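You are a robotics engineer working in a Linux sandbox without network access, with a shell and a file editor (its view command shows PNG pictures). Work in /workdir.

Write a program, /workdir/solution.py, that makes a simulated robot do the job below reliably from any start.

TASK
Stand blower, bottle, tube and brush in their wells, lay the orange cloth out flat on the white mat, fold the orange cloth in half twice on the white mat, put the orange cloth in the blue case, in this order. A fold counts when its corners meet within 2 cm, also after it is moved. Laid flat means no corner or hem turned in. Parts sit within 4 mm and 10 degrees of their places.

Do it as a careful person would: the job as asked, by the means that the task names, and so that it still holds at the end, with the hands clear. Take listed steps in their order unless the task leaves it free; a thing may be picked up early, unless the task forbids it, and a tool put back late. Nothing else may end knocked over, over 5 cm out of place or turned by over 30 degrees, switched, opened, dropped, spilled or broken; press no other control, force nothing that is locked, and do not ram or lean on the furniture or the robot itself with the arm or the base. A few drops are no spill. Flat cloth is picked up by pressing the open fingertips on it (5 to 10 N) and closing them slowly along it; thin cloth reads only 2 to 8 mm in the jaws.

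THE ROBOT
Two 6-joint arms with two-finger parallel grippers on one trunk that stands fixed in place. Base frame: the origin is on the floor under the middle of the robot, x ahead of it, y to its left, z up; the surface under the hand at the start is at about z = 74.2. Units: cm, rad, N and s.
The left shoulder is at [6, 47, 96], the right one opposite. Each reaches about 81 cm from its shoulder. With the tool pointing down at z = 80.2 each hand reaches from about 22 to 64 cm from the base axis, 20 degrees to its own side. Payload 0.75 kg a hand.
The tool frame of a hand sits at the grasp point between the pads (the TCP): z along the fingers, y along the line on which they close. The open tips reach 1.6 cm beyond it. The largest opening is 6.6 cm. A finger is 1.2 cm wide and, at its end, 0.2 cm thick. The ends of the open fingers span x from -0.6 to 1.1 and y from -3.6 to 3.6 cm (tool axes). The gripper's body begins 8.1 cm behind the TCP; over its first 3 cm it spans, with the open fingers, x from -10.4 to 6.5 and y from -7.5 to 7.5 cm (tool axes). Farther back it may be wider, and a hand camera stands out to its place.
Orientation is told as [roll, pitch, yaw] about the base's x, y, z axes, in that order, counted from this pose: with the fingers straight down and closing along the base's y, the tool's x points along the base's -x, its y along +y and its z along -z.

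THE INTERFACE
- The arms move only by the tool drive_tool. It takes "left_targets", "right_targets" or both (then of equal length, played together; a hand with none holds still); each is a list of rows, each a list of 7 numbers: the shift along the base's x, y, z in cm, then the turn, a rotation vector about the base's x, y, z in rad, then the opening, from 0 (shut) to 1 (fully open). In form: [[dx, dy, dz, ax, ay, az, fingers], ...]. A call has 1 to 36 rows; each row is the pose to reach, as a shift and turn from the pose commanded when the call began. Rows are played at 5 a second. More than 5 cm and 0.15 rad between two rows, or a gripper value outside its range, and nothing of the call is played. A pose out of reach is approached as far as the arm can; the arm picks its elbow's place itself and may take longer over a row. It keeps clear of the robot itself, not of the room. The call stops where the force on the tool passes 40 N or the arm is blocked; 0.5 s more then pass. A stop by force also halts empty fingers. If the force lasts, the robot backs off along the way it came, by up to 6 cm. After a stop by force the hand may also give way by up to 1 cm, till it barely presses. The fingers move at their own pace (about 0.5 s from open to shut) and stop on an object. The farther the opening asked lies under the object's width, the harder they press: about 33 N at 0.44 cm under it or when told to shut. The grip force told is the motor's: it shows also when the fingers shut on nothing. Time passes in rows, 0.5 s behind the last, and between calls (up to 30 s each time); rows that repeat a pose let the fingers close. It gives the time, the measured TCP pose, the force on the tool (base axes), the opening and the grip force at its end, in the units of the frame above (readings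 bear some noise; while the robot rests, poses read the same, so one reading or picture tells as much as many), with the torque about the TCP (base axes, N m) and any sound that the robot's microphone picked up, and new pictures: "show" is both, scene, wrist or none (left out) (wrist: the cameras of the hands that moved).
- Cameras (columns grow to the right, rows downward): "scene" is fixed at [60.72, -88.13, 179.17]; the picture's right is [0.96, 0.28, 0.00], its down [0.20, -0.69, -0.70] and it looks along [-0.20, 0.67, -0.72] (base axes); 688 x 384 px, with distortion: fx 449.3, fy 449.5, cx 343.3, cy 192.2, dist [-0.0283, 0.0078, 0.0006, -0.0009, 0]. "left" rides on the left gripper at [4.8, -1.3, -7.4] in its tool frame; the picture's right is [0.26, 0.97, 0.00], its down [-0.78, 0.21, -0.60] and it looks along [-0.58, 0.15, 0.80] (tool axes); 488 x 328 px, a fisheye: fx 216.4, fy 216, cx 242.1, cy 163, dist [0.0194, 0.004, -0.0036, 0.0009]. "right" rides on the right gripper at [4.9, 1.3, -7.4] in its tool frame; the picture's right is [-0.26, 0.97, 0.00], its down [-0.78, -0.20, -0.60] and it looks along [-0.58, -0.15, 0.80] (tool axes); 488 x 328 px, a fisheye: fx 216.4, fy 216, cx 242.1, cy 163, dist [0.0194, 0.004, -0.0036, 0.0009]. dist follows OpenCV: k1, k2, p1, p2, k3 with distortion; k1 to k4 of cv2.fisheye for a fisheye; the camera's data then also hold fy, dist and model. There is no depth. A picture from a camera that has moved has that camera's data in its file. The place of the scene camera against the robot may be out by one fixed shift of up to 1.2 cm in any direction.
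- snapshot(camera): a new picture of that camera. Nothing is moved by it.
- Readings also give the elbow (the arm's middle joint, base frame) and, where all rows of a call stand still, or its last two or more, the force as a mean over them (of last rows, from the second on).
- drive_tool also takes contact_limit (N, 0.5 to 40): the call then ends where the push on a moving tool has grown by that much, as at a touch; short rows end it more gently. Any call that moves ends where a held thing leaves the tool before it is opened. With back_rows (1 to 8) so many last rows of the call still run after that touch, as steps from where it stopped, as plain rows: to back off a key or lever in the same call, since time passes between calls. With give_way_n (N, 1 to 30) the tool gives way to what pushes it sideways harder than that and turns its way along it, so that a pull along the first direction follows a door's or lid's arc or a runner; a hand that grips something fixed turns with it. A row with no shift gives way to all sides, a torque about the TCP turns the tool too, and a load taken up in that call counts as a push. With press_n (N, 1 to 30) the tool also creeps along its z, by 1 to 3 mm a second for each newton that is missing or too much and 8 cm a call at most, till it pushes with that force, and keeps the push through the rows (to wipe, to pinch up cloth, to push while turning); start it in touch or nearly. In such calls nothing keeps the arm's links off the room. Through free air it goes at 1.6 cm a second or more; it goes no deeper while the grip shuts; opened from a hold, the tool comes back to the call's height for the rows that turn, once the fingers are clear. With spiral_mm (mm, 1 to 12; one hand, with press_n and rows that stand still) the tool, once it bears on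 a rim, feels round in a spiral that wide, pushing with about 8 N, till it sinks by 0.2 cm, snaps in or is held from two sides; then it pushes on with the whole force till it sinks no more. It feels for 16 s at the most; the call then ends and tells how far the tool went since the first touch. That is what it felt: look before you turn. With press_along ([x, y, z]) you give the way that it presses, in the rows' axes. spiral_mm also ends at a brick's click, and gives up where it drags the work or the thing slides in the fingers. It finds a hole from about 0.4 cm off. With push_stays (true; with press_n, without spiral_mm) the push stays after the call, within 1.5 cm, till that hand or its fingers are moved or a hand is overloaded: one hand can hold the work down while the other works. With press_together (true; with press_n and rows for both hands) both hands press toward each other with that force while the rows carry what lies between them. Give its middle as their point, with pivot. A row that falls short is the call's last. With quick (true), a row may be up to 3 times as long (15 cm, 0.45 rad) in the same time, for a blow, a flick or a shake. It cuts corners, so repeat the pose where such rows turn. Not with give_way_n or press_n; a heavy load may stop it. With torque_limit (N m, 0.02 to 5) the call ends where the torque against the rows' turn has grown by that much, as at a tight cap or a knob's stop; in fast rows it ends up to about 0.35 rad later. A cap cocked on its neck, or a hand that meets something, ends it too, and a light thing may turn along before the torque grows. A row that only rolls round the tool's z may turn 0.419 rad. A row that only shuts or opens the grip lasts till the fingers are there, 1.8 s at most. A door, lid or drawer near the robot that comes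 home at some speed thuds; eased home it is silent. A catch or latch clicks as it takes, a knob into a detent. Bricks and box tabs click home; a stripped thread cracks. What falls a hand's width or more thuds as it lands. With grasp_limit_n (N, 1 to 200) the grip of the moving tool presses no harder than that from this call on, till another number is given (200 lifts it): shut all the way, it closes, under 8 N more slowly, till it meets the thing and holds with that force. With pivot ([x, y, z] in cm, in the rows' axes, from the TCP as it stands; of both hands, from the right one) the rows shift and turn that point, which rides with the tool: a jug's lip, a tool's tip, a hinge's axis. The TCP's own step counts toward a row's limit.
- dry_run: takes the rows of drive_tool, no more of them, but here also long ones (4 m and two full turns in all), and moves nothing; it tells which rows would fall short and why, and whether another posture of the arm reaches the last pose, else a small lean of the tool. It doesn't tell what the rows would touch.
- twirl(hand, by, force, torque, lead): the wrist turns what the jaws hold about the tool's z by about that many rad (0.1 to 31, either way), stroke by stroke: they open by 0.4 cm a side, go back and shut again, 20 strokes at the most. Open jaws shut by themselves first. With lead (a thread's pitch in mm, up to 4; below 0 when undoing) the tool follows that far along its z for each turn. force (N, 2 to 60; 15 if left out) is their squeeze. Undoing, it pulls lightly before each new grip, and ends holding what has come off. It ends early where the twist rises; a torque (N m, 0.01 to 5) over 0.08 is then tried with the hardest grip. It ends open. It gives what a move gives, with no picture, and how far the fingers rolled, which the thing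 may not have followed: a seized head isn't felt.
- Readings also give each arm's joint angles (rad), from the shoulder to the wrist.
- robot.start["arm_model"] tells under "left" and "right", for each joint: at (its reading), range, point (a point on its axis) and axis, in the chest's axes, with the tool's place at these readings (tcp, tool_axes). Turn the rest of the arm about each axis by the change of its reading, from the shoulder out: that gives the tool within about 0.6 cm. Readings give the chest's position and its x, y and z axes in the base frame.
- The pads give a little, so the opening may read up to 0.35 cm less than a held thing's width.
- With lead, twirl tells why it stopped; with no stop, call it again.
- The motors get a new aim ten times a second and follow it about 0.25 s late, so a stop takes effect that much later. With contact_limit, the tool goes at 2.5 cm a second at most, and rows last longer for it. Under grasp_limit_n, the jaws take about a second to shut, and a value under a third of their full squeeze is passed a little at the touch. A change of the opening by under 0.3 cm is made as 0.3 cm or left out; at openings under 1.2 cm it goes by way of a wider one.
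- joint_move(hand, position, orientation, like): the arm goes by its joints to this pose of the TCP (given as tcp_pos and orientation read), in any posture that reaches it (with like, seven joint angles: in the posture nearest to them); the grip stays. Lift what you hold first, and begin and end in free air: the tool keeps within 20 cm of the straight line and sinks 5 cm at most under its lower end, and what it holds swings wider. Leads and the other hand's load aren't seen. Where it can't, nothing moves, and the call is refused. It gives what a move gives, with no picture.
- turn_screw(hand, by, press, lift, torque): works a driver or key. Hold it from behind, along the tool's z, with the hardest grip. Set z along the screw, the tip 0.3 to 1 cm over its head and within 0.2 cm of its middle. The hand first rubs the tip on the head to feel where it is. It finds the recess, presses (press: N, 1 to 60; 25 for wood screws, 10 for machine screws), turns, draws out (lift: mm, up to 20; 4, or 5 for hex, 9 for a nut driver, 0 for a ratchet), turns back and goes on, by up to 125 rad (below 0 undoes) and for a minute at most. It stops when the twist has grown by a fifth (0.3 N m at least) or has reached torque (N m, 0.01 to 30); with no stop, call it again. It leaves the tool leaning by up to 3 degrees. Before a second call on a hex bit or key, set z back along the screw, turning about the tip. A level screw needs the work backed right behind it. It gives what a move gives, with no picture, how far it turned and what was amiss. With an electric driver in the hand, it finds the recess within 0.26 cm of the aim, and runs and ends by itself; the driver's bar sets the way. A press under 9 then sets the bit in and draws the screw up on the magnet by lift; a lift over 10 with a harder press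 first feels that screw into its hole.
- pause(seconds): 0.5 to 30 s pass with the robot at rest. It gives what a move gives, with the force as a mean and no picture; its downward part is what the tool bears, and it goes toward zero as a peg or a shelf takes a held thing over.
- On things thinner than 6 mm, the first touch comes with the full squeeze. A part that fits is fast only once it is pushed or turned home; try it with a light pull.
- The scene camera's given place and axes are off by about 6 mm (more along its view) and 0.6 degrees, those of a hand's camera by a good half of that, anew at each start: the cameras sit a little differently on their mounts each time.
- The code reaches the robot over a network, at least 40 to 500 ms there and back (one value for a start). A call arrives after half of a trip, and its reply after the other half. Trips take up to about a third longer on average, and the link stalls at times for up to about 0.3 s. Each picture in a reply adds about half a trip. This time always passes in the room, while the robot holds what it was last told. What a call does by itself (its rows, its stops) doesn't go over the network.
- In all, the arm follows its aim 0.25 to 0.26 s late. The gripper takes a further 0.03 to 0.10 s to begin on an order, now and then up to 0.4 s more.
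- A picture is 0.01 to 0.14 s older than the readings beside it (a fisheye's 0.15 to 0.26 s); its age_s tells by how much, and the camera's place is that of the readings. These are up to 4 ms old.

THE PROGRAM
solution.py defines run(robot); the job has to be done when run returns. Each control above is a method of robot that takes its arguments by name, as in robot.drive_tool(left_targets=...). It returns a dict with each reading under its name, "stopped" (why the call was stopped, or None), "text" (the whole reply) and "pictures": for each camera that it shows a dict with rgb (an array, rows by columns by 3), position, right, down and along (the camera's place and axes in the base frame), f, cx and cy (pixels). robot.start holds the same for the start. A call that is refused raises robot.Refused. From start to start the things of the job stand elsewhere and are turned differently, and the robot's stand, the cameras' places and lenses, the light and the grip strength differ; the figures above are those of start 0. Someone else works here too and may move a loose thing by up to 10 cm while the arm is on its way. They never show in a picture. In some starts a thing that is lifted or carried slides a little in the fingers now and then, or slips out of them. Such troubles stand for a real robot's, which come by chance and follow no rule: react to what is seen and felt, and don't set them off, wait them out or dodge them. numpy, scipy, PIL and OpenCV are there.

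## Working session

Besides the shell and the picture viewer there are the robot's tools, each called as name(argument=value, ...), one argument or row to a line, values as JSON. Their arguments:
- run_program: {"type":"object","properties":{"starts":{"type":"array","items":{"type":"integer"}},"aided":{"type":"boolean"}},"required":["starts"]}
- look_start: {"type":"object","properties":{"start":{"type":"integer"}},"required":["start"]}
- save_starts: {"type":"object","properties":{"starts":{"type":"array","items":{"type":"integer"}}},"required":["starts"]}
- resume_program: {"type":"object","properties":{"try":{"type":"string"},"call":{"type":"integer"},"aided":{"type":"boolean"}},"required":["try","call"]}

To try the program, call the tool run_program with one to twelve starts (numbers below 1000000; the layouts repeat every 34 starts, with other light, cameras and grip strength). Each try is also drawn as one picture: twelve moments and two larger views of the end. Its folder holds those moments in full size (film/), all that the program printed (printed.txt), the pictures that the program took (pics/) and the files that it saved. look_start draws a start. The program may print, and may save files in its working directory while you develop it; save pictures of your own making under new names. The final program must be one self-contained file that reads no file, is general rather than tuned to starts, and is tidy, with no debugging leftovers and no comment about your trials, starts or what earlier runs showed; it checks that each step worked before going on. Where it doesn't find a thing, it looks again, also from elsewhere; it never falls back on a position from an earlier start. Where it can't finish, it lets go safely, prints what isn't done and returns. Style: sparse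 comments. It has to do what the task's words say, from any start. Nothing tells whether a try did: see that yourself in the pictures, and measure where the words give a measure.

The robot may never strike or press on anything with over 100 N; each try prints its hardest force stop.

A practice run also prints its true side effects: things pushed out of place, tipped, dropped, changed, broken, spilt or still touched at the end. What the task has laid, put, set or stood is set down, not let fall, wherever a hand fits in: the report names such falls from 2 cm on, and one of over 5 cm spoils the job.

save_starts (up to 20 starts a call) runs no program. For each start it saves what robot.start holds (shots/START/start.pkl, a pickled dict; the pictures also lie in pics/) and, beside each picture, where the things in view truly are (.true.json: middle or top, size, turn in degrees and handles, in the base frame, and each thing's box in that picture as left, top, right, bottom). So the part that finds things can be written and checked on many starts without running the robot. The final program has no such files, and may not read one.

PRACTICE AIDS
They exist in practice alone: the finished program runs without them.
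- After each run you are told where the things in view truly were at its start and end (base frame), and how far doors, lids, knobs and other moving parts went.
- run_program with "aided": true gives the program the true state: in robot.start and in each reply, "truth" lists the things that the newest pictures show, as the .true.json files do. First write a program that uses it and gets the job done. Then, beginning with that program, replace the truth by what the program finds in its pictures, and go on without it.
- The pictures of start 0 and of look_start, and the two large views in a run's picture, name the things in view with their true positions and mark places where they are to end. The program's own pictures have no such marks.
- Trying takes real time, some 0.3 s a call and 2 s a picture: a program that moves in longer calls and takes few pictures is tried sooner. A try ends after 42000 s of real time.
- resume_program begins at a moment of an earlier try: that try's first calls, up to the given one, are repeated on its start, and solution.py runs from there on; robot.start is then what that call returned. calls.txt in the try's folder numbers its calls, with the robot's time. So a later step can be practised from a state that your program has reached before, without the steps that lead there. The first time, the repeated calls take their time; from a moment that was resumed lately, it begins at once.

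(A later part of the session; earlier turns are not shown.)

```bash
cd /workdir; cat $(ls -d runs/* | tail -2 | sed 's/$/\/printed.txt/')
```

```text
left 6 miss 0.10168466668563154 [104, 89, 112, 108, 95, 92] 2 
 [ 0.73 -0.12 -0.71 -3.1   1.3   3.26] [ 1.33 -3.35 -0.48  0.    0.    0.18  0.07  0.2   0.7   0.14 -0.   -0.   -0.01 -0.01 -0.11 -0.02]
left 6 miss 0.09192227136138682 [104, 88, 112, 107, 95, 92] 2 
 [ 0.82 -0.13 -0.48 -3.07  1.09  3.54] [ 0.15  0.05 -0.28  0.    0.    0.13  0.06  0.22  0.48  0.17 -0.01 -0.   -0.   -0.01 -0.04 -0.01]
right 6 miss 0.07209977375319568 [101, 107, 106, 114, 105, 111] 0 
 [-0.27 -0.4  -0.48  1.26  2.29 -1.37] [ 0.75  0.07 -0.02  0.    0.01 -0.03  0.06 -0.18 -0.42  0.19 -0.    0.   -0.   -0.   -0.    0.  ]
mat [43.67  6.35 74.2 ] 0.0 29.282094955444336 [0.99 1.01 1.  ] [0.98 1.01 1.01] [0.96 1.01 1.04]
CHECKPOINT cal t 51.6
left [ 0.02  0.19 -0.03] [ 0.04 -0.08 -0.09] [-0.08 -0.03 -0.04] [-0.08 -0.03 -0.04] [3.45 6.42 0.75]
left [0.06 0.18 0.26] [ 0.05 -0.11 -0.06] [-0.08  0.07 -0.19] [0.   0.03 0.24] [-4.6  -3.85 -3.43]
left [-0.02 -0.39  0.  ] [-0.16  0.15 -0.31] [ 0.19 -0.03  0.35] [0.05 0.07 0.1 ] [-6.25 -5.4  -1.13]
left [-0.05 -0.   -0.02] [-0.05 -0.   -0.02] [-0.05 -0.   -0.02] [-0.05 -0.   -0.02] [ 5.32  0.16 -1.05]
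stopped in row 8 (left hand): the force on the tool changed by as much as was asked; the commanded pose now lies on the row's line, as far along as the tool got [31.39 16.65 74.1 ] [-1.4, -0.5, 7.1]
right [ 0.27  0.18 -0.25] [-0.01 -0.13 -0.25] [-0.03  0.05 -0.05] [-0.03  0.05 -0.05] [-1.51  1.1   5.1 ]
right [0.17 0.09 0.31] [-0.13  0.02  0.1 ] [-0.   -0.06 -0.1 ] [-0.   -0.06 -0.1 ] [-3.85  0.22  4.23]
right [ 0.05 -0.16 -0.18] [-0.02 -0.03 -0.12] [-0.03 -0.05 -0.11] [0.09 0.03 0.09] [-3.6   0.89  1.43]
right [-0.19  0.07 -0.2 ] [ 0.12 -0.09  0.06] [0.03 0.11 0.02] [0.03 0.11 0.02] [ 6.05 -5.28  0.63]
stopped in row 8 (right hand): the force on the tool changed by as much as was asked; the commanded pose now lies on the row's line, as far along as the tool got [31.43 -4.03 74.13] [1.3, 0.6, 7.6]
Traceback (most recent call last):
  File "solution.py", line 439, in call
    reply = getattr(self.robot, tool)(**arguments)
Refused: row 1 steps farther than a row can; nothing moved

The above exception was the direct cause of the following exception:

Traceback (most recent call last):
  File "solution.py", line 663, in run
    c.park(arm)
    ~~~~~~^^^^^
  File "solution.py", line 528, in park
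    self.move(routes, step=3.5)
    ~~~~~~~~~^^^^^^^^^^^^^^^^^^
  File "solution.py", line 484, in move
    return self.follow(paths, grips, rest, **options)
           ~~~~~~~~~~~^^^^^^^^^^^^^^^^^^^^^^^^^^^^^^^
  File "solution.py", line 465, in follow
    reply = self.call("drive_tool", **{arm.name + "_targets": plan[0] for arm, plan in plans.items()}, **options)
  File "solution.py", line 441, in call
    raise Trouble(f"{tool} was refused: {refusal}") from refusal
<run_path>.Trouble: drive_tool was refused: row 1 steps farther than a row can; nothing moved
left 6 miss 0.09226438618827701 [106, 98, 112, 84, 82, 84] 2 
 [-0.98  0.33 -0.56  2.21  0.05 -3.42] [ 2.93 -0.99 -0.41 -0.01 -0.01  0.03  0.01 -0.02  0.34 -0.77  0.    0.   -0.    0.03 -0.09 -0.01]
left 6 miss 0.08994773616422558 [106, 98, 113, 84, 83, 84] 2 
 [-0.97  0.32 -0.53  2.21  0.02 -3.42] [ 0.01 -0.   -0.4  -0.01 -0.01  0.03  0.01 -0.01  0.34 -0.77  0.    0.   -0.    0.04 -0.09 -0.01]
right 6 miss 0.09838692285525012 [101, 105, 109, 115, 74, 97] 3 
 [ 0.29 -0.59 -1.   -1.83  1.94  1.22] [ 0.44  0.19 -0.68 -0.    0.01  0.02  0.05  0.04 -0.18 -0.19 -0.    0.    0.    0.04  0.08 -0.  ]
mat [39.07  5.99 74.2 ] 0.0 31.35326862335205 [0.93 1.01 1.06] [0.96 1.01 1.03] [0.96 1.   1.04]
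CHECKPOINT cal t 59.4
left [-0.19  0.49 -0.09] [ 0.03  0.06 -0.  ] [ 0.03  0.06 -0.  ] [ 0.03  0.06 -0.  ] [ 3.79  1.4  -2.33]
left [0.06 0.05 0.09] [0.06 0.05 0.09] [0.06 0.05 0.09] [0.06 0.05 0.09] [-8.48 -3.47  5.23]
left [ 0.02 -0.1   0.05] [ 0.02 -0.1   0.05] [ 0.02 -0.1   0.05] [ 0.02 -0.1   0.05] [ 1.5  -0.43  0.88]
left [-0.13 -0.14 -0.31] [-0.05  0.09 -0.1 ] [ 0.19 -0.09  0.27] [-0.14 -0.02  0.02] [-2.47  2.36 -3.78]
stopped in row 8 (left hand): the force on the tool changed by as much as was asked; the commanded pose now lies on the row's line, as far along as the tool got [26.95 16.18 74.1 ] [-0.2, 1.5, 9.1]
right [ 0.39 -0.16 -0.1 ] [-0.14  0.08 -0.29] [-0.1  -0.1  -0.02] [0.14 0.07 0.17] [ 5.58  0.33 -4.11]
right [0.08 0.29 0.46] [-0.12 -0.13 -0.15] [0.14 0.09 0.06] [-0.18 -0.23 -0.28] [-5.83  3.34  2.5 ]
right [ 0.1  -0.07  0.19] [ 0.05  0.07 -0.06] [ 0.05  0.07 -0.06] [ 0.05  0.07 -0.06] [-0.09 -1.02  5.12]
right [-0.   -0.02 -0.43] [ 0.07 -0.06  0.06] [ 0.07 -0.06  0.06] [ 0.07 -0.06  0.06] [-1.25 -2.36 -0.79]
stopped in row 9 (right hand): the force on the tool changed by as much as was asked; the commanded pose now lies on the row's line, as far along as the tool got [26.96 -4.65 73.83] [-1.3, -0.2, 7.5]
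Traceback (most recent call last):
  File "solution.py", line 439, in call
    reply = getattr(self.robot, tool)(**arguments)
Refused: row 1 steps farther than a row can; nothing moved

The above exception was the direct cause of the following exception:

Traceback (most recent call last):
  File "solution.py", line 663, in run
    c.park(arm)
    ~~~~~~^^^^^
  File "solution.py", line 528, in park
    self.move(routes, step=3.5)
    ~~~~~~~~~^^^^^^^^^^^^^^^^^^
  File "solution.py", line 484, in move
    return self.follow(paths, grips, rest, **options)
           ~~~~~~~~~~~^^^^^^^^^^^^^^^^^^^^^^^^^^^^^^^
  File "solution.py", line 465, in follow
    reply = self.call("drive_tool", **{arm.name + "_targets": plan[0] for arm, plan in plans.items()}, **options)
  File "solution.py", line 441, in call
    raise Trouble(f"{tool} was refused: {refusal}") from refusal
<run_path>.Trouble: drive_tool was refused: row 1 steps farther than a row can; nothing moved
```

```bash
cd /workdir; python3 - <<'EOF'
s=open('src/a_core.py').read()
s=s.replace("j, height = peak(grey[:, :-4] - grey[:, 4:])","j, height = peak(grey[:, 4:] - grey[:, :-4])")
s=s.replace('''    def rows(self, poses, grips):''','''    def rows(self, poses, grips, gain=1.0):''')
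s=s.replace('''        rows, trace = [], []
''','''        rows, last = [], np.zeros(6)
''')
s=s.replace('''            p, R = self.nominal(self.lead(q, play))
            rows.append([*(p - p0), *rotvec(R @ R0.T), float(grip)])
            trace.append(play)
        return rows, trace
''','''            p, R = self.nominal(self.lead(q, self.play + gain * (play - self.play)))
            step = np.r_[p - p0, rotvec(R @ R0.T)] - last
            last = last + step / max(1, norm(step[:3]) / 4.9, norm(step[3:]) / 0.145)
            rows.append([*map(float, last), float(grip)])
        return rows, self.play + gain * (play - self.play)
''')
s=s.replace("def follow(self, paths, grips=None, rest=1, **options):","def follow(self, paths, grips=None, rest=1, gain=1.0, **options):")
s=s.replace("openings[arm][part]) for arm, path in paths.items()}","openings[arm][part], gain) for arm, path in paths.items()}")
s=s.replace('''            for arm, (_, trace) in plans.items():
                arm.play, arm.grip = trace[-1], openings[arm][part[-1]]''','''            for arm, (_, play) in plans.items():
                arm.play, arm.grip = play, openings[arm][part[-1]]''')
s=s.replace('''            before = {arm: (arm.q, arm.inverse(*goals[arm], arm.q)) for arm in off}
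            self.follow(off)
            for arm, (q, wanted) in before.items():
                stuck = (np.abs(arm.q - q) < 0.0012) & (np.abs(wanted - q) > 0.003)
                arm.play = np.where(stuck, 0.7 * arm.play, arm.play)
''','''            before = {arm: arm.q for arm in off}
            self.follow(off, gain=0.85)
            for arm, q in before.items():
                arm.play = np.where(np.abs(arm.q - q) > 0.0015, np.sign(arm.q - q), 0.9 * arm.play)
''')
open('src/a_core.py','w').write(s)
EOF
cat >> dev.py <<'EOF'
def log(*a):
    print(*a,file=open('log.txt','a'),flush=True)
def ct(c):
    t=truth(c,'cloth')
    return t and f"own {t['own_corners']} open {t['lies_open']} top {t['top_z']}"
EOF
cat > e2.py <<'EOF'
def run(robot):
    c=Cell(robot); t=time.time()
    cl=np.array(truth(c,'cloth')['centre'])
    c.calibrate(); L,R=c.arms
    log(len(L.finger_edges[1]),len(R.finger_edges[1]),L.errors[13:],R.errors[13:])
    checkpoint(c,'cal'); log('real',time.time()-t); t=time.time()
    ims=[]
    def snap(*a):
        for x in a:
            v=c.scene() if x is None else c.look(x); ims.append(v.rgb)
        log(c.reading['t'],round(time.time()-t),ct(c),L.opening,R.opening)
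    A=attitude(0,0,0)
    c.go(L,(at_height(cl,92),A)); snap(L)
    log(c.go(L,(at_height(cl,76.3),A),contact_limit=6),L.tip); snap(L)
    c.fingers({L:0},rows=5); snap(L)
    c.go(L,(at_height(cl,110),A)); snap(None)
    p=c.mat.point(-8,8,36)
    c.go(L,c.radial(L,p,.5)); 
    c.go(R,(c.mat.point(-12,-18,15),attitude(1.0,.6))); snap(None,R,L)
    c.park(R)
    c.go(L,c.radial(L,c.mat.point(-8,-2,18),.4),c.radial(L,c.mat.point(-2,16,4),.4)); snap(None)
    c.fingers({L:1}); c.go(L,(c.mat.point(-8,12,26),attitude(-.9,-.1))); snap(L)
    sheet(ims,'sheet.png',3,.8)
EOF
./build.sh e2.py
```

```text
(no output)
```

run_program(
  starts=[13],
  aided=true,
)

```text
start 13: the program ran to its end; ended at 83 s after 47 calls; force stops 0; side effects: none; picture: runs/006_start13/film.png
truly, at the start (base frame, cm): black air blower middle [54.8, 41.6, 79.4], turned -17.0 degrees; white spray bottle middle [64.8, 50.7, 79.1], turned -159.0 degrees; yellow swab tube middle [63.3, 37.9, 78.2], turned -23.0 degrees; red keyboard brush middle [70.7, 20.0, 78.6], turned -93.0 degrees; orange cloth middle [35.5, 33.6, 76.4], its own corners [[31.5, 32.4, 74.1], [39.5, 26.9, 74.1], [30.8, 36.2, 74.3], [38.2, 47.8, 74.1]], 23% lying open; white mat top [48.5, 1.0, 74.2], turned -90.0 degrees; blue case top [42.0, -32.5, 74.4], turned -90.0 degrees; blue case middle [45.2, -32.5, 75.5], turned -90.0 degrees
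truly, at the end (base frame, cm): black air blower middle [54.8, 41.6, 79.4], turned -17.0 degrees; white spray bottle middle [64.8, 50.7, 79.1], turned -159.0 degrees; yellow swab tube middle [63.3, 37.9, 78.2], turned -23.0 degrees; red keyboard brush middle [70.7, 20.0, 78.6], turned -93.0 degrees; orange cloth middle [46.0, 14.1, 75.8], its own corners [[41.5, 3.5, 74.6], [47.4, 7.4, 76.6], [43.3, 20.2, 74.3], [51.4, 2.6, 74.4]], 28% lying open; white mat top [48.5, 1.0, 74.2], turned -90.0 degrees; blue case top [42.0, -32.5, 74.4], turned -90.0 degrees; blue case middle [45.2, -32.5, 75.5], turned -90.0 degrees
CHECKPOINT cal t 43.5
```

```bash
cd /workdir; d=$(ls -d runs/* | tail -1); cat $d/log.txt; cp $d/sheet.png v/a.png
```

```text
52 52 [-0.45  0.28  0.16  0.   -0.   -0.   -0.02  0.02  0.01] [ 0.15 -0.   -0.29  0.   -0.   -0.01 -0.04  0.01 -0.02]
real 26.47707200050354
45.4 1 own [[31.5, 32.4, 74.1], [39.5, 26.9, 74.1], [30.8, 36.2, 74.3], [38.2, 47.8, 74.1]] open 0.23 top 81.8 6.59 6.59
stopped in row 8 (left hand): the force on the tool changed by as much as was asked; the commanded pose now lies on the row's line, as far along as the tool got [35.34 33.45 75.32]
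52.8 10 own [[31.5, 32.4, 74.1], [39.6, 26.8, 74.1], [28.1, 36.9, 74.1], [38.1, 47.9, 74.1]] open 0.24 top 78.1 6.59 6.59
60.8 47 own [[31.6, 32.8, 74.1], [39.0, 26.9, 74.1], [29.8, 37.8, 74.1], [38.2, 48.0, 74.1]] open 0.21 top 79.3 0.7 6.59
64.4 63 own [[33.2, 33.7, 93.2], [41.6, 31.3, 101.2], [29.6, 35.6, 105.8], [40.7, 35.6, 93.0]] open 0.12 top 112.7 0.69 6.59
70.5 92 own [[42.2, 6.2, 92.5], [45.0, 1.4, 104.1], [39.0, 13.3, 103.0], [48.0, 4.3, 94.9]] open 0.12 top 112.7 0.64 6.59
78.4 122 own [[41.5, 3.5, 74.6], [47.0, 7.5, 76.9], [43.2, 19.6, 74.8], [51.4, 2.6, 74.4]] open 0.26 top 81.0 0.67 6.59
82.8 128 own [[41.5, 3.5, 74.6], [47.4, 7.4, 76.6], [43.3, 20.2, 74.3], [51.4, 2.6, 74.4]] open 0.28 top 80.2 6.57 6.59
```

View /workdir/v/a.png

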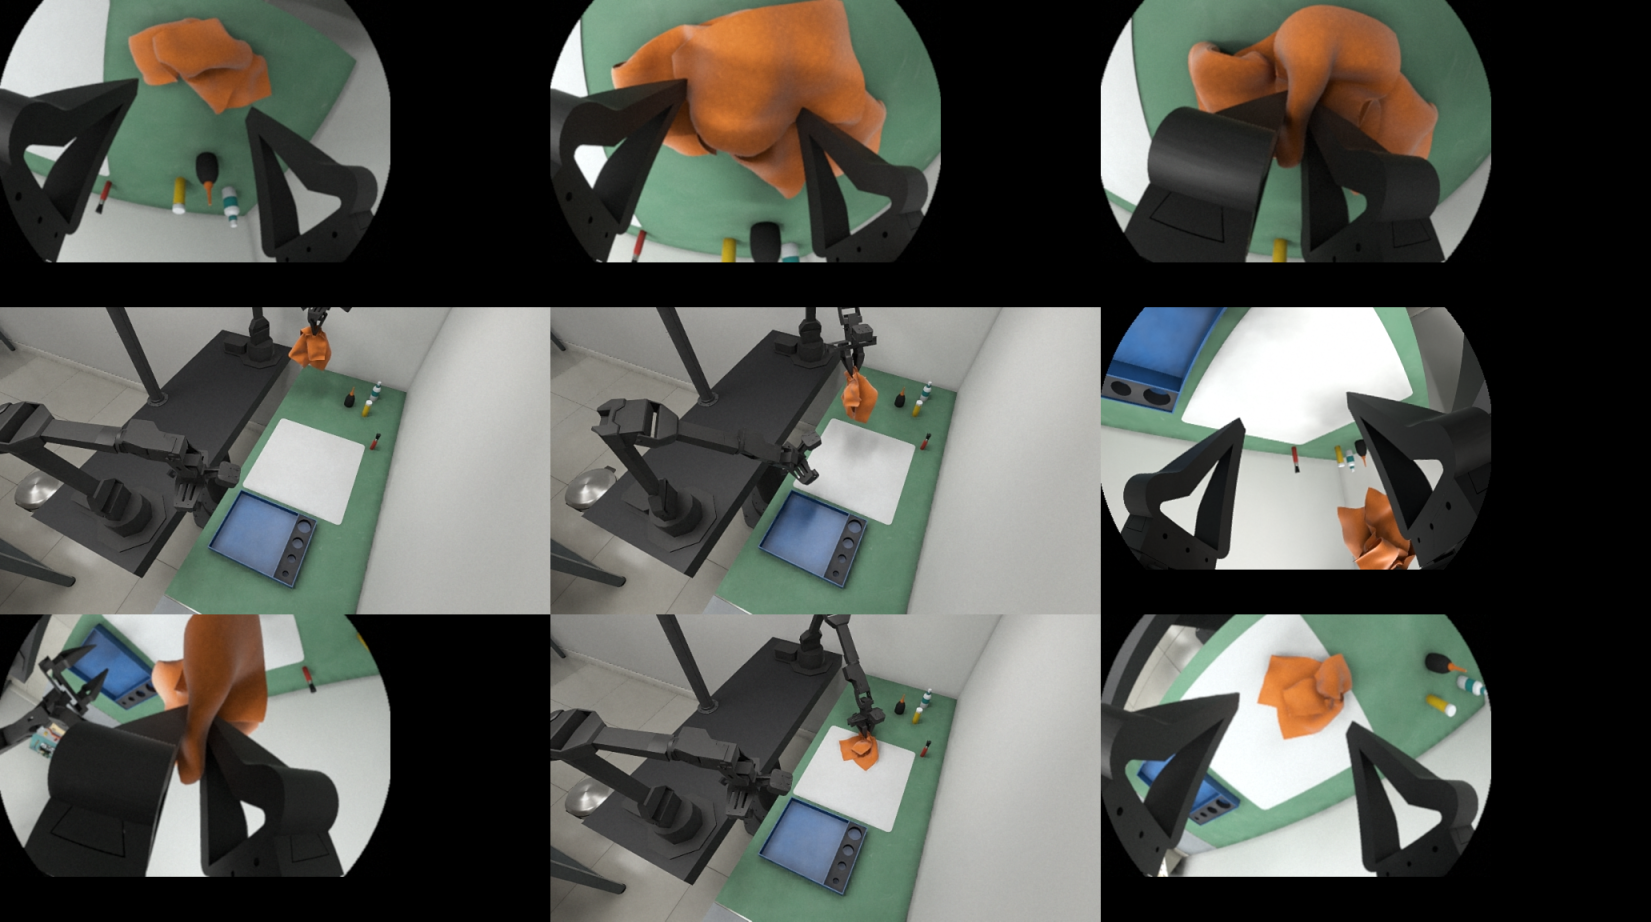

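```bash
cd /workdir; cp runs/006_start13/cal.pkl cal13.pkl; tail -1 runs/006_start13/calls.txt; cat >> dev.py <<'EOF'
class Exp:
    def __init__(s,robot,name):
        s.c=c=restore(Cell,robot,name); s.ims=[]; s.t=time.time()
        for a in c.arms: a.grip=1.0 if a.opening>6.3 else 0.0 if a.opening<1 else a.opening/6.6
    def snap(s,*a,tag=''):
        c=s.c
        for x in a:
            v=c.scene() if x is None else c.look(x); im=v.rgb
            if x is None:
                u=v.project(c.mat.point(0,0,12)).astype(int); x0=int(np.clip(u[0]-122,0,688-244)); y0=int(np.clip(u[1]-82,0,384-164))
                im=cv2.resize(im[y0:y0+164,x0:x0+244],None,fx=2,fy=2,interpolation=cv2.INTER_CUBIC)
            im=im.copy(); cv2.putText(im,f'{len(s.ims)} {tag}',(5,20),0,.6,(255,255,0),2); s.ims.append(im)
        log(len(s.ims)-1,tag,c.reading['t'],round(time.time()-s.t),ct(c),c.left.opening,c.right.opening)
        sheet(s.ims,'sheet.png',4,.8)
        return v
    def own(s): return np.array(truth(s.c,'cloth')['own_corners'])
def pinch(c,goals,width=4.0,force=4,z=MAT_Z):
    def at(a,h):
        p,R=goals[a]; return at_height(p,z+h)-R@TIP,R
    c.move({a:[at(a,6)] for a in goals},{a:width/6.6 for a in goals})
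    c.move({a:[at(a,1.0)] for a in goals},step=1.5); c.settle({a:at(a,1.0) for a in goals},.2,1)
    for a in goals:
        r=c.call('drive_tool',**{a.name+'_targets':[[0]*6+[a.grip]]*5},press_n=force,press_along=[0,0,-1])
        log('  pressed',a.tip,r[a.name+'_contact_force'],r['stopped'],r['t'])
        r=c.call('drive_tool',**{a.name+'_targets':[[0]*6+[float(g)] for g in np.r_[np.linspace(a.grip,0,7)[1:],0]]},press_n=force,press_along=[0,0,-1])
        a.grip=0; a.play[1:3]=1
        log('  closed',a.tip,r[a.name+'_contact_force'],r['stopped'],a.opening,r['t'])
EOF
cat > e3.py <<'EOF'
def run(robot):
    e=Exp(robot,'/workdir/cal13'); c=e.c; L,R=c.arms
    e.snap(L); o=e.own(); cen=np.array(truth(c,'cloth')['centre'])
    k=o[0]; out=unit((k-cen)*[1,1,0])
    yaw=bearing(out)+np.pi/2; yaw=wrap(yaw+.9,np.pi)-.9
    A=attitude(yaw)
    pinch(c,{L:(k-1.5*out,A)},5); e.snap(L,tag='pinched')
    c.go(L,(at_height(k,82),A)); e.snap(L)
    top=c.mat.point(-10,0,46)
    c.go(L,(at_height(k,105),attitude(-.8,.3)),(top,attitude(-.8,.8))); e.snap(None,L)
    for x,y,yw in ((-20,-24,1.1),(-2,-28,1.6)):
        c.go(R,(c.mat.point(x,y,22),attitude(yw,.45,0))); e.snap(R)
    c.park(R)
    c.go(L,(c.mat.point(-10,-10,43),attitude(-.9,.8)),(c.mat.point(-8,-2,25),attitude(-.8,.5))); e.snap(None)
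    c.go(L,(c.mat.point(-6,10,10),attitude(-.8,.2)),(c.mat.point(-5,21,3),attitude(-.8,0))); e.snap(None,L)
    c.go(R,(c.mat.point(-10,-10,26),attitude(.9,-.1))); e.snap(R)
EOF
./build.sh e3.py; cat > show.sh <<'EOF'
cd /workdir; d=$(ls -d runs/* | tail -1); echo $d; cat $d/log.txt; cp $d/sheet.png v/a.png; tail -1 $d/calls.txt
EOF
chmod +x show.sh
```

```text
47 82.8 s snapshot
```

resume_program(
  try="runs/006_start13",
  call=47,
  aided=true,
)

```text
start 13: the program crashed; ended at 107 s after 17 calls; force stops 0; side effects: ck cloth is still touched; picture: runs/007_start13/film.png
truly, at the start (base frame, cm): black air blower middle [54.8, 41.6, 79.4], turned -17.0 degrees; white spray bottle middle [64.8, 50.7, 79.1], turned -159.0 degrees; yellow swab tube middle [63.3, 37.9, 78.2], turned -23.0 degrees; red keyboard brush middle [70.7, 20.0, 78.6], turned -93.0 degrees; orange cloth middle [35.5, 33.6, 76.4], its own corners [[31.5, 32.4, 74.1], [39.5, 26.9, 74.1], [30.8, 36.2, 74.3], [38.2, 47.8, 74.1]], 23% lying open; white mat top [48.5, 1.0, 74.2], turned -90.0 degrees; blue case top [42.0, -32.5, 74.4], turned -90.0 degrees; blue case middle [45.2, -32.5, 75.5], turned -90.0 degrees
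truly, at the end (base frame, cm): black air blower middle [54.8, 41.6, 79.4], turned -17.0 degrees; white spray bottle middle [64.8, 50.7, 79.1], turned -159.0 degrees; yellow swab tube middle [63.3, 37.9, 78.2], turned -23.0 degrees; red keyboard brush middle [70.7, 20.0, 78.6], turned -93.0 degrees; orange cloth middle [39.8, -0.5, 100.5], its own corners [[37.4, 1.9, 119.8], [34.1, -1.4, 95.3], [41.5, 4.9, 82.0], [36.9, -4.7, 92.0]], 11% lying open; white mat top [48.5, 1.0, 74.2], turned -90.0 degrees; blue case top [42.0, -32.5, 74.4], turned -90.0 degrees; blue case middle [45.2, -32.5, 75.5], turned -90.0 degrees
Traceback (most recent call last):
  File "solution.py", line 691, in run
    c.go(L,(c.mat.point(-10,-10,43),attitude(-.9,.8)),(c.mat.point(-8,-2,25),attitude(-.8,.5))); e.snap(None)
    ~~~~^^^^^^^^^^^^^^^^^^^^^^^^^^^^^^^^^^^^^^^^^^^^^^^^^^^^^^^^^^^^^^^^^^^^^^^^^^^^^^^^^^^^^^^
  File "solution.py", line 488, in go
    return self.move({arm: poses}, None if grip is None else {arm: grip}, **options)
           ~~~~~~~~~^^^^^^^^^^^^^^^^^^^^^^^^^^^^^^^^^^^^^^^^^^^^^^^^^^^^^^^^^^^^^^^^
  File "solution.py", line 485, in move
    return self.follow(paths, grips, rest, **options)
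           ~~~~~~~~~~~^^^^^^^^^^^^^^^^^^^^^^^^^^^^^^^
  File "solution.py", line 465, in follow
    plans = {arm: arm.rows([path[i] for i in part], openings[arm][part], gain) for arm, path in paths.items()}
                  ~~~~~~~~^^^^^^^^^^^^^^^^^^^^^^^^^^^^^^^^^^^^^^^^^^^^^^^^^^^^
  File "solution.py", line 417, in rows
    raise OutOfReach(f"the {self.name} hand cannot reach {np.round(p)}")
<run_path>.OutOfReach: the left hand cannot reach [ 39.  -7. 118.]
```

```bash
/workdir/show.sh
```

```text
runs/007_start13
0  82.8 0 own [[41.5, 3.5, 74.6], [47.4, 7.4, 76.6], [43.3, 20.2, 74.3], [51.4, 2.6, 74.4]] open 0.28 top 80.2 6.57 6.59
  pressed [42.19  4.91 74.47] [-1.3, 1.1, 8.1] None 89.4
  closed [42.56  5.35 74.47] [3.1, -1.4, 7.4] None 0.15 91.8
1 pinched 91.8 15 own [[41.7, 5.7, 77.0], [47.7, 5.6, 76.6], [43.2, 20.2, 74.3], [51.2, 1.4, 74.3]] open 0.28 top 80.0 0.15 6.59
2  93.3 21 own [[39.9, 3.6, 83.3], [49.2, 3.9, 75.9], [41.8, 19.4, 74.3], [51.8, 0.9, 74.4]] open 0.29 top 83.3 0.15 6.59
4  97.8 32 own [[37.4, 1.9, 119.8], [34.6, -1.3, 95.3], [39.0, 3.4, 81.8], [36.4, -2.5, 91.9]] open 0.1 top 120.0 0.15 6.59
5  100.7 37 own [[37.4, 1.9, 119.8], [33.9, -1.1, 95.4], [42.3, 4.9, 82.1], [36.5, -4.4, 92.0]] open 0.12 top 120.1 0.15 6.59
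6  103.2 42 own [[37.4, 1.9, 119.8], [33.9, -0.8, 95.4], [42.3, 4.6, 82.0], [36.3, -4.3, 92.0]] open 0.12 top 120.1 0.15 6.59
64 107.3 s drive_tool
```

View /workdir/v/a.png

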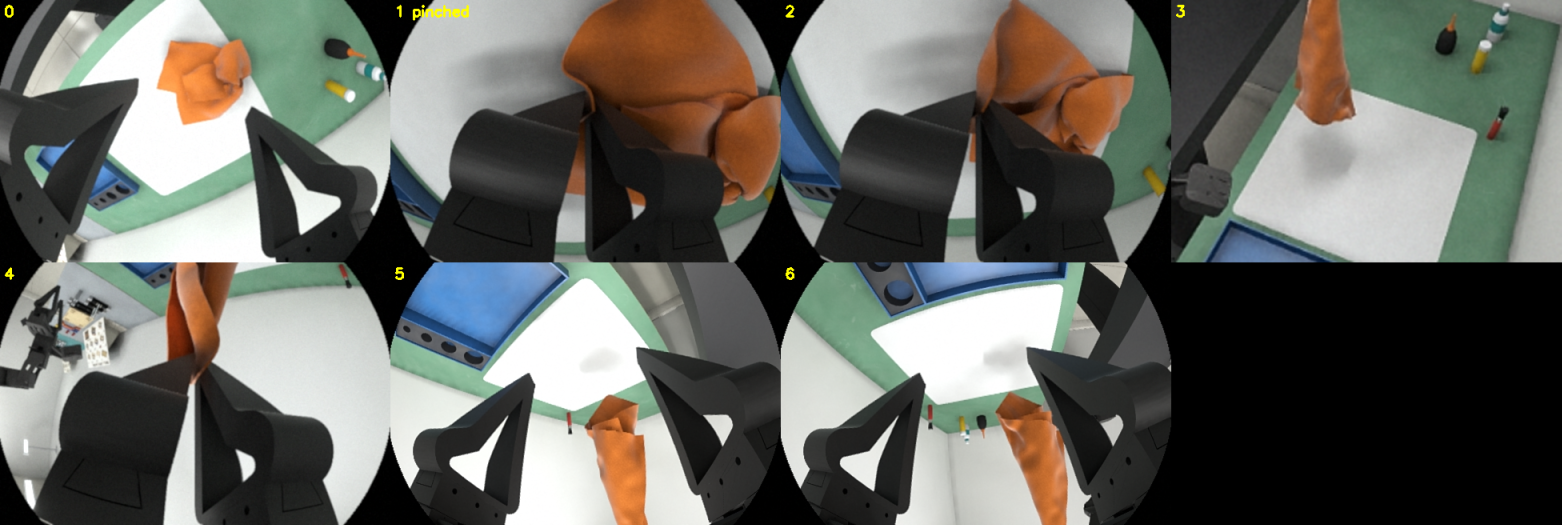

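```bash
cd /workdir; cat > e3.py <<'EOF'
def run(robot):
    e=Exp(robot,'/workdir/cal13'); c=e.c; L,R=c.arms
    c.go(L,(c.mat.point(-10,-3,38),attitude(-.9,.8)),(c.mat.point(-8,2,25),attitude(-.8,.5))); e.snap(None)
    c.go(L,(c.mat.point(-6,13,10),attitude(-.8,.2)),(c.mat.point(-5,24,3),attitude(-.8,0))); e.snap(None,L)
    c.go(R,(c.mat.point(-12,-6,22),attitude(.9,-.1))); v=e.snap(R)
    c.go(R,(c.mat.point(-10,0,12),attitude(.9,.1))); v=e.snap(R)
    c.park(R)
    c.go(L,(c.mat.point(-7,10,25),attitude(-.8,.5)),(c.mat.point(-10,2,44),attitude(-.8,.8)));e.snap(None)
    p,A=L.pose
    rows=[[0,0,z,0,0,0,0] for z in (-9,0,-9,0,-9,0,0)]
    c.call('drive_tool',left_targets=rows,quick=True); e.snap(None)
    c.go(L,(c.mat.point(-10,-3,38),attitude(-.9,.8)),(c.mat.point(-8,2,25),attitude(-.8,.5)),(c.mat.point(-6,13,10),attitude(-.8,.2)),(c.mat.point(-5,24,3),attitude(-.8,0)))
    c.go(R,(c.mat.point(-12,-6,22),attitude(.9,-.1))); v=e.snap(R)
EOF
./build.sh e3.py
```

```text
(no output)
```

resume_program(
  try="runs/007_start13",
  call=64,
  aided=true,
)

```text
start 13: the program ran to its end; ended at 139 s after 17 calls; force stops 0; side effects: ck cloth is still touched; picture: runs/008_start13/film.png
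truly, at the start (base frame, cm): black air blower middle [54.8, 41.6, 79.4], turned -17.0 degrees; white spray bottle middle [64.8, 50.7, 79.1], turned -159.0 degrees; yellow swab tube middle [63.3, 37.9, 78.2], turned -23.0 degrees; red keyboard brush middle [70.7, 20.0, 78.6], turned -93.0 degrees; orange cloth middle [35.5, 33.6, 76.4], its own corners [[31.5, 32.4, 74.1], [39.5, 26.9, 74.1], [30.8, 36.2, 74.3], [38.2, 47.8, 74.1]], 23% lying open; white mat top [48.5, 1.0, 74.2], turned -90.0 degrees; blue case top [42.0, -32.5, 74.4], turned -90.0 degrees; blue case middle [45.2, -32.5, 75.5], turned -90.0 degrees
truly, at the end (base frame, cm): black air blower middle [54.8, 41.6, 79.4], turned -17.0 degrees; white spray bottle middle [64.8, 50.7, 79.1], turned -159.0 degrees; yellow swab tube middle [63.3, 37.9, 78.2], turned -23.0 degrees; red keyboard brush middle [70.7, 20.0, 78.6], turned -93.0 degrees; orange cloth middle [41.1, 8.8, 75.2], its own corners [[42.2, 26.5, 77.9], [33.3, 3.5, 74.8], [40.8, 0.8, 74.3], [36.2, 0.5, 76.4]], 34% lying open; white mat top [48.5, 1.0, 74.2], turned -90.0 degrees; blue case top [42.0, -32.5, 74.4], turned -90.0 degrees; blue case middle [45.2, -32.5, 75.5], turned -90.0 degrees
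```

```bash
/workdir/show.sh
```

```text
runs/008_start13
0  110.1 7 own [[39.0, 4.2, 100.1], [34.7, -3.2, 75.5], [41.4, 1.3, 74.5], [38.2, -3.4, 74.3]] open 0.13 top 100.1 0.15 6.59
2  113.8 18 own [[42.5, 26.2, 78.4], [32.2, 3.4, 76.5], [41.4, 1.0, 74.4], [36.3, 0.3, 76.5]] open 0.32 top 78.4 0.15 6.59
3  117.5 26 own [[42.5, 26.2, 78.3], [32.2, 3.5, 76.6], [41.4, 1.0, 74.4], [36.3, 0.3, 76.5]] open 0.32 top 78.3 0.15 6.59
4  119.4 30 own [[42.5, 26.2, 78.3], [32.2, 3.5, 76.6], [41.4, 1.0, 74.4], [36.3, 0.3, 76.5]] open 0.32 top 78.3 0.15 6.59
5  127.9 48 own [[37.4, 4.3, 117.2], [33.4, 0.2, 92.7], [39.3, 3.9, 79.0], [36.4, -1.6, 89.2]] open 0.09 top 117.5 0.15 6.59
6  130.0 52 own [[37.6, 4.1, 117.8], [33.6, 1.2, 93.3], [39.9, 5.4, 79.8], [37.1, -0.7, 89.7]] open 0.09 top 118.1 0.15 6.59
7  139.2 71 own [[42.2, 26.5, 77.9], [33.3, 3.5, 74.8], [40.8, 0.8, 74.3], [36.2, 0.5, 76.4]] open 0.34 top 77.9 0.15 6.59
81 139.3 s snapshot
```

View /workdir/v/a.png

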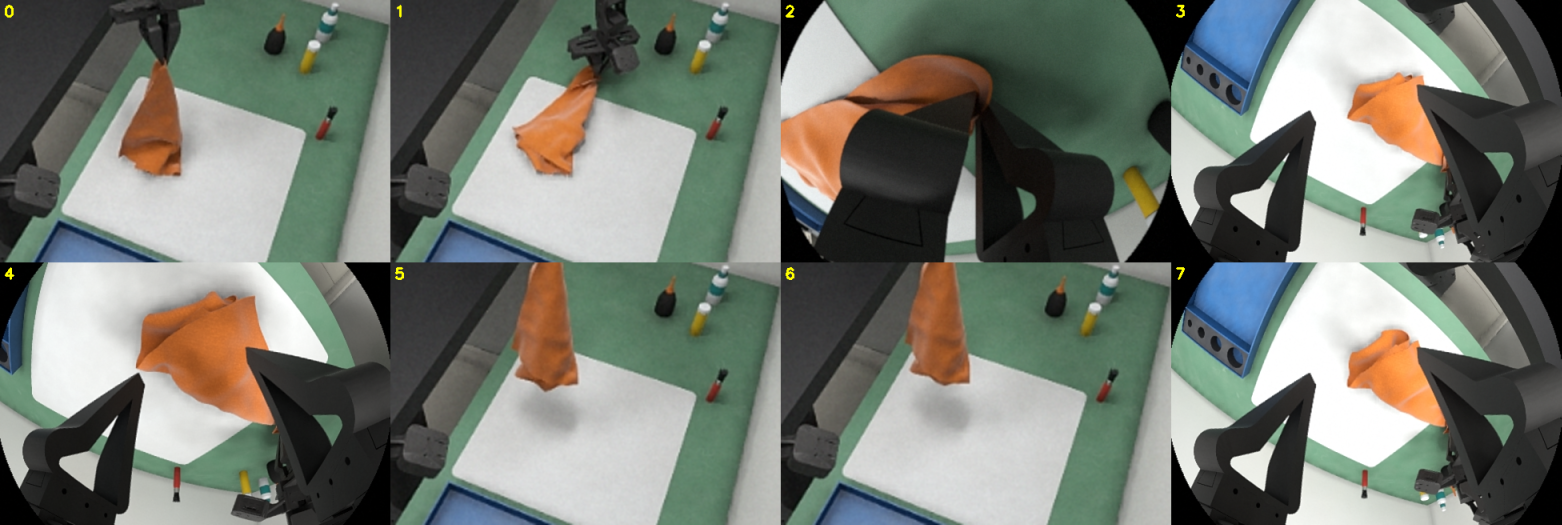

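```bash
cd /workdir; cat > e3.py <<'EOF'
def run(robot):
    e=Exp(robot,'/workdir/cal13'); c=e.c; L,R=c.arms; M=c.mat
    e.snap(R); o=e.own(); cen=np.array(truth(c,'cloth')['centre'])
    k=o[1]; out=unit((k-cen)*[1,1,0])
    yaw=bearing(out)+np.pi/2; yaw=wrap(yaw-.9,np.pi)+.9; log(yaw,out)
    pinch(c,{R:(k-1.2*out,attitude(yaw))},4.5); e.snap(R,tag='pinched')
    def both(x,z,half,tilt,yaw=.6):
        out={}
        for a in c.arms:
            A=attitude(-a.side*yaw,tilt); out[a]=(M.point(x,a.side*half,z)-A@TIP,A)
        return out
    def run2(*ws,**k): return c.move({a:[w[a] for w in ws] for a in c.arms},**k)
    c.move({R:[(R.pose[0]+8*UP,R.pose[1])],L:[(L.pose[0]+8*UP,L.pose[1])]})
    run2(both(-8,25,12,.5),both(0,35,13,.9)); e.snap(None,L,R)
    run2(both(8,34,14,1.1)); e.snap(None)
    log(c.reading['left_contact_force'],c.reading['right_contact_force'])
    run2(both(14,31,14,1.1),both(12,28,14,1.1),both(8,26,14,1.0),both(-2,16,14,.8)); e.snap(None)
    run2(both(-14,4,14,.7),both(-16,1.2,14,.7)); e.snap(None,L,R)
    c.fingers({L:.5,R:.5},3)
    run2(both(-18,4,16,.6),both(-18,22,14,0),); c.fingers({L:1,R:1},1); e.snap(None,L,R)
EOF
./build.sh e3.py
```

```text
(no output)
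```

resume_program(
  try="runs/008_start13",
  call=81,
  aided=true,
)

```text
start 13: the program ran to its end; ended at 171 s after 26 calls; force stops 0; side effects: none; picture: runs/009_start13/film.png
truly, at the start (base frame, cm): black air blower middle [54.8, 41.6, 79.4], turned -17.0 degrees; white spray bottle middle [64.8, 50.7, 79.1], turned -159.0 degrees; yellow swab tube middle [63.3, 37.9, 78.2], turned -23.0 degrees; red keyboard brush middle [70.7, 20.0, 78.6], turned -93.0 degrees; orange cloth middle [35.5, 33.6, 76.4], its own corners [[31.5, 32.4, 74.1], [39.5, 26.9, 74.1], [30.8, 36.2, 74.3], [38.2, 47.8, 74.1]], 23% lying open; white mat top [48.5, 1.0, 74.2], turned -90.0 degrees; blue case top [42.0, -32.5, 74.4], turned -90.0 degrees; blue case middle [45.2, -32.5, 75.5], turned -90.0 degrees
truly, at the end (base frame, cm): black air blower middle [54.8, 41.6, 79.4], turned -17.0 degrees; white spray bottle middle [64.8, 50.7, 79.1], turned -159.0 degrees; yellow swab tube middle [63.3, 37.9, 78.2], turned -23.0 degrees; red keyboard brush middle [70.7, 20.0, 78.6], turned -93.0 degrees; orange cloth middle [48.6, 18.4, 75.3], its own corners [[29.7, 17.0, 74.3], [55.5, 10.0, 74.7], [54.9, 13.3, 74.3], [57.9, 15.7, 75.5]], 33% lying open; white mat top [48.5, 1.0, 74.2], turned -90.0 degrees; blue case top [42.0, -32.5, 74.4], turned -90.0 degrees; blue case middle [45.2, -32.5, 75.5], turned -90.0 degrees
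```

```bash
/workdir/show.sh
```

```text
runs/009_start13
0  139.3 1 own [[42.2, 26.5, 77.9], [33.3, 3.5, 74.8], [40.8, 0.8, 74.3], [36.2, 0.5, 76.4]] open 0.34 top 77.9 0.15 6.59
2.167622230780597 [-0.83 -0.56 -0.  ]
  pressed [34.58  4.55 75.3 ] [1.1, 1.9, -1.3] None 147.1
  closed [34.7   4.79 75.16] [1.9, 2.3, 1.3] None 0.0 149.3
1 pinched 149.3 23 own [[42.2, 26.5, 77.9], [33.0, 3.6, 74.9], [40.8, 0.8, 74.3], [36.1, 0.6, 76.0]] open 0.35 top 77.9 0.15 0.0
4  156.3 41 own [[46.2, 15.5, 109.8], [42.3, 11.7, 85.8], [49.7, 13.2, 74.3], [47.1, 10.3, 81.9]] open 0.08 top 110.2 0.15 0.0
5  158.2 44 own [[54.2, 16.7, 108.2], [51.8, 9.9, 85.0], [53.8, 14.1, 74.3], [57.0, 10.6, 81.2]] open 0.11 top 109.2 0.15 0.0
[-3.7, 1.9, -1.7] [-4.1, -2.6, -0.1]
6  161.7 53 own [[44.4, 17.0, 91.1], [57.0, 9.6, 74.6], [54.7, 14.1, 74.3], [62.3, 14.1, 74.3]] open 0.22 top 91.4 0.15 0.0
9  164.4 63 own [[30.2, 16.0, 76.7], [55.6, 10.0, 74.6], [54.9, 13.3, 74.3], [57.9, 15.7, 75.6]] open 0.32 top 77.3 0.15 0.0
12  170.9 71 own [[29.7, 17.0, 74.3], [55.5, 10.0, 74.7], [54.9, 13.3, 74.3], [57.9, 15.7, 75.5]] open 0.33 top 77.2 6.57 6.59
107 171.1 s snapshot
```

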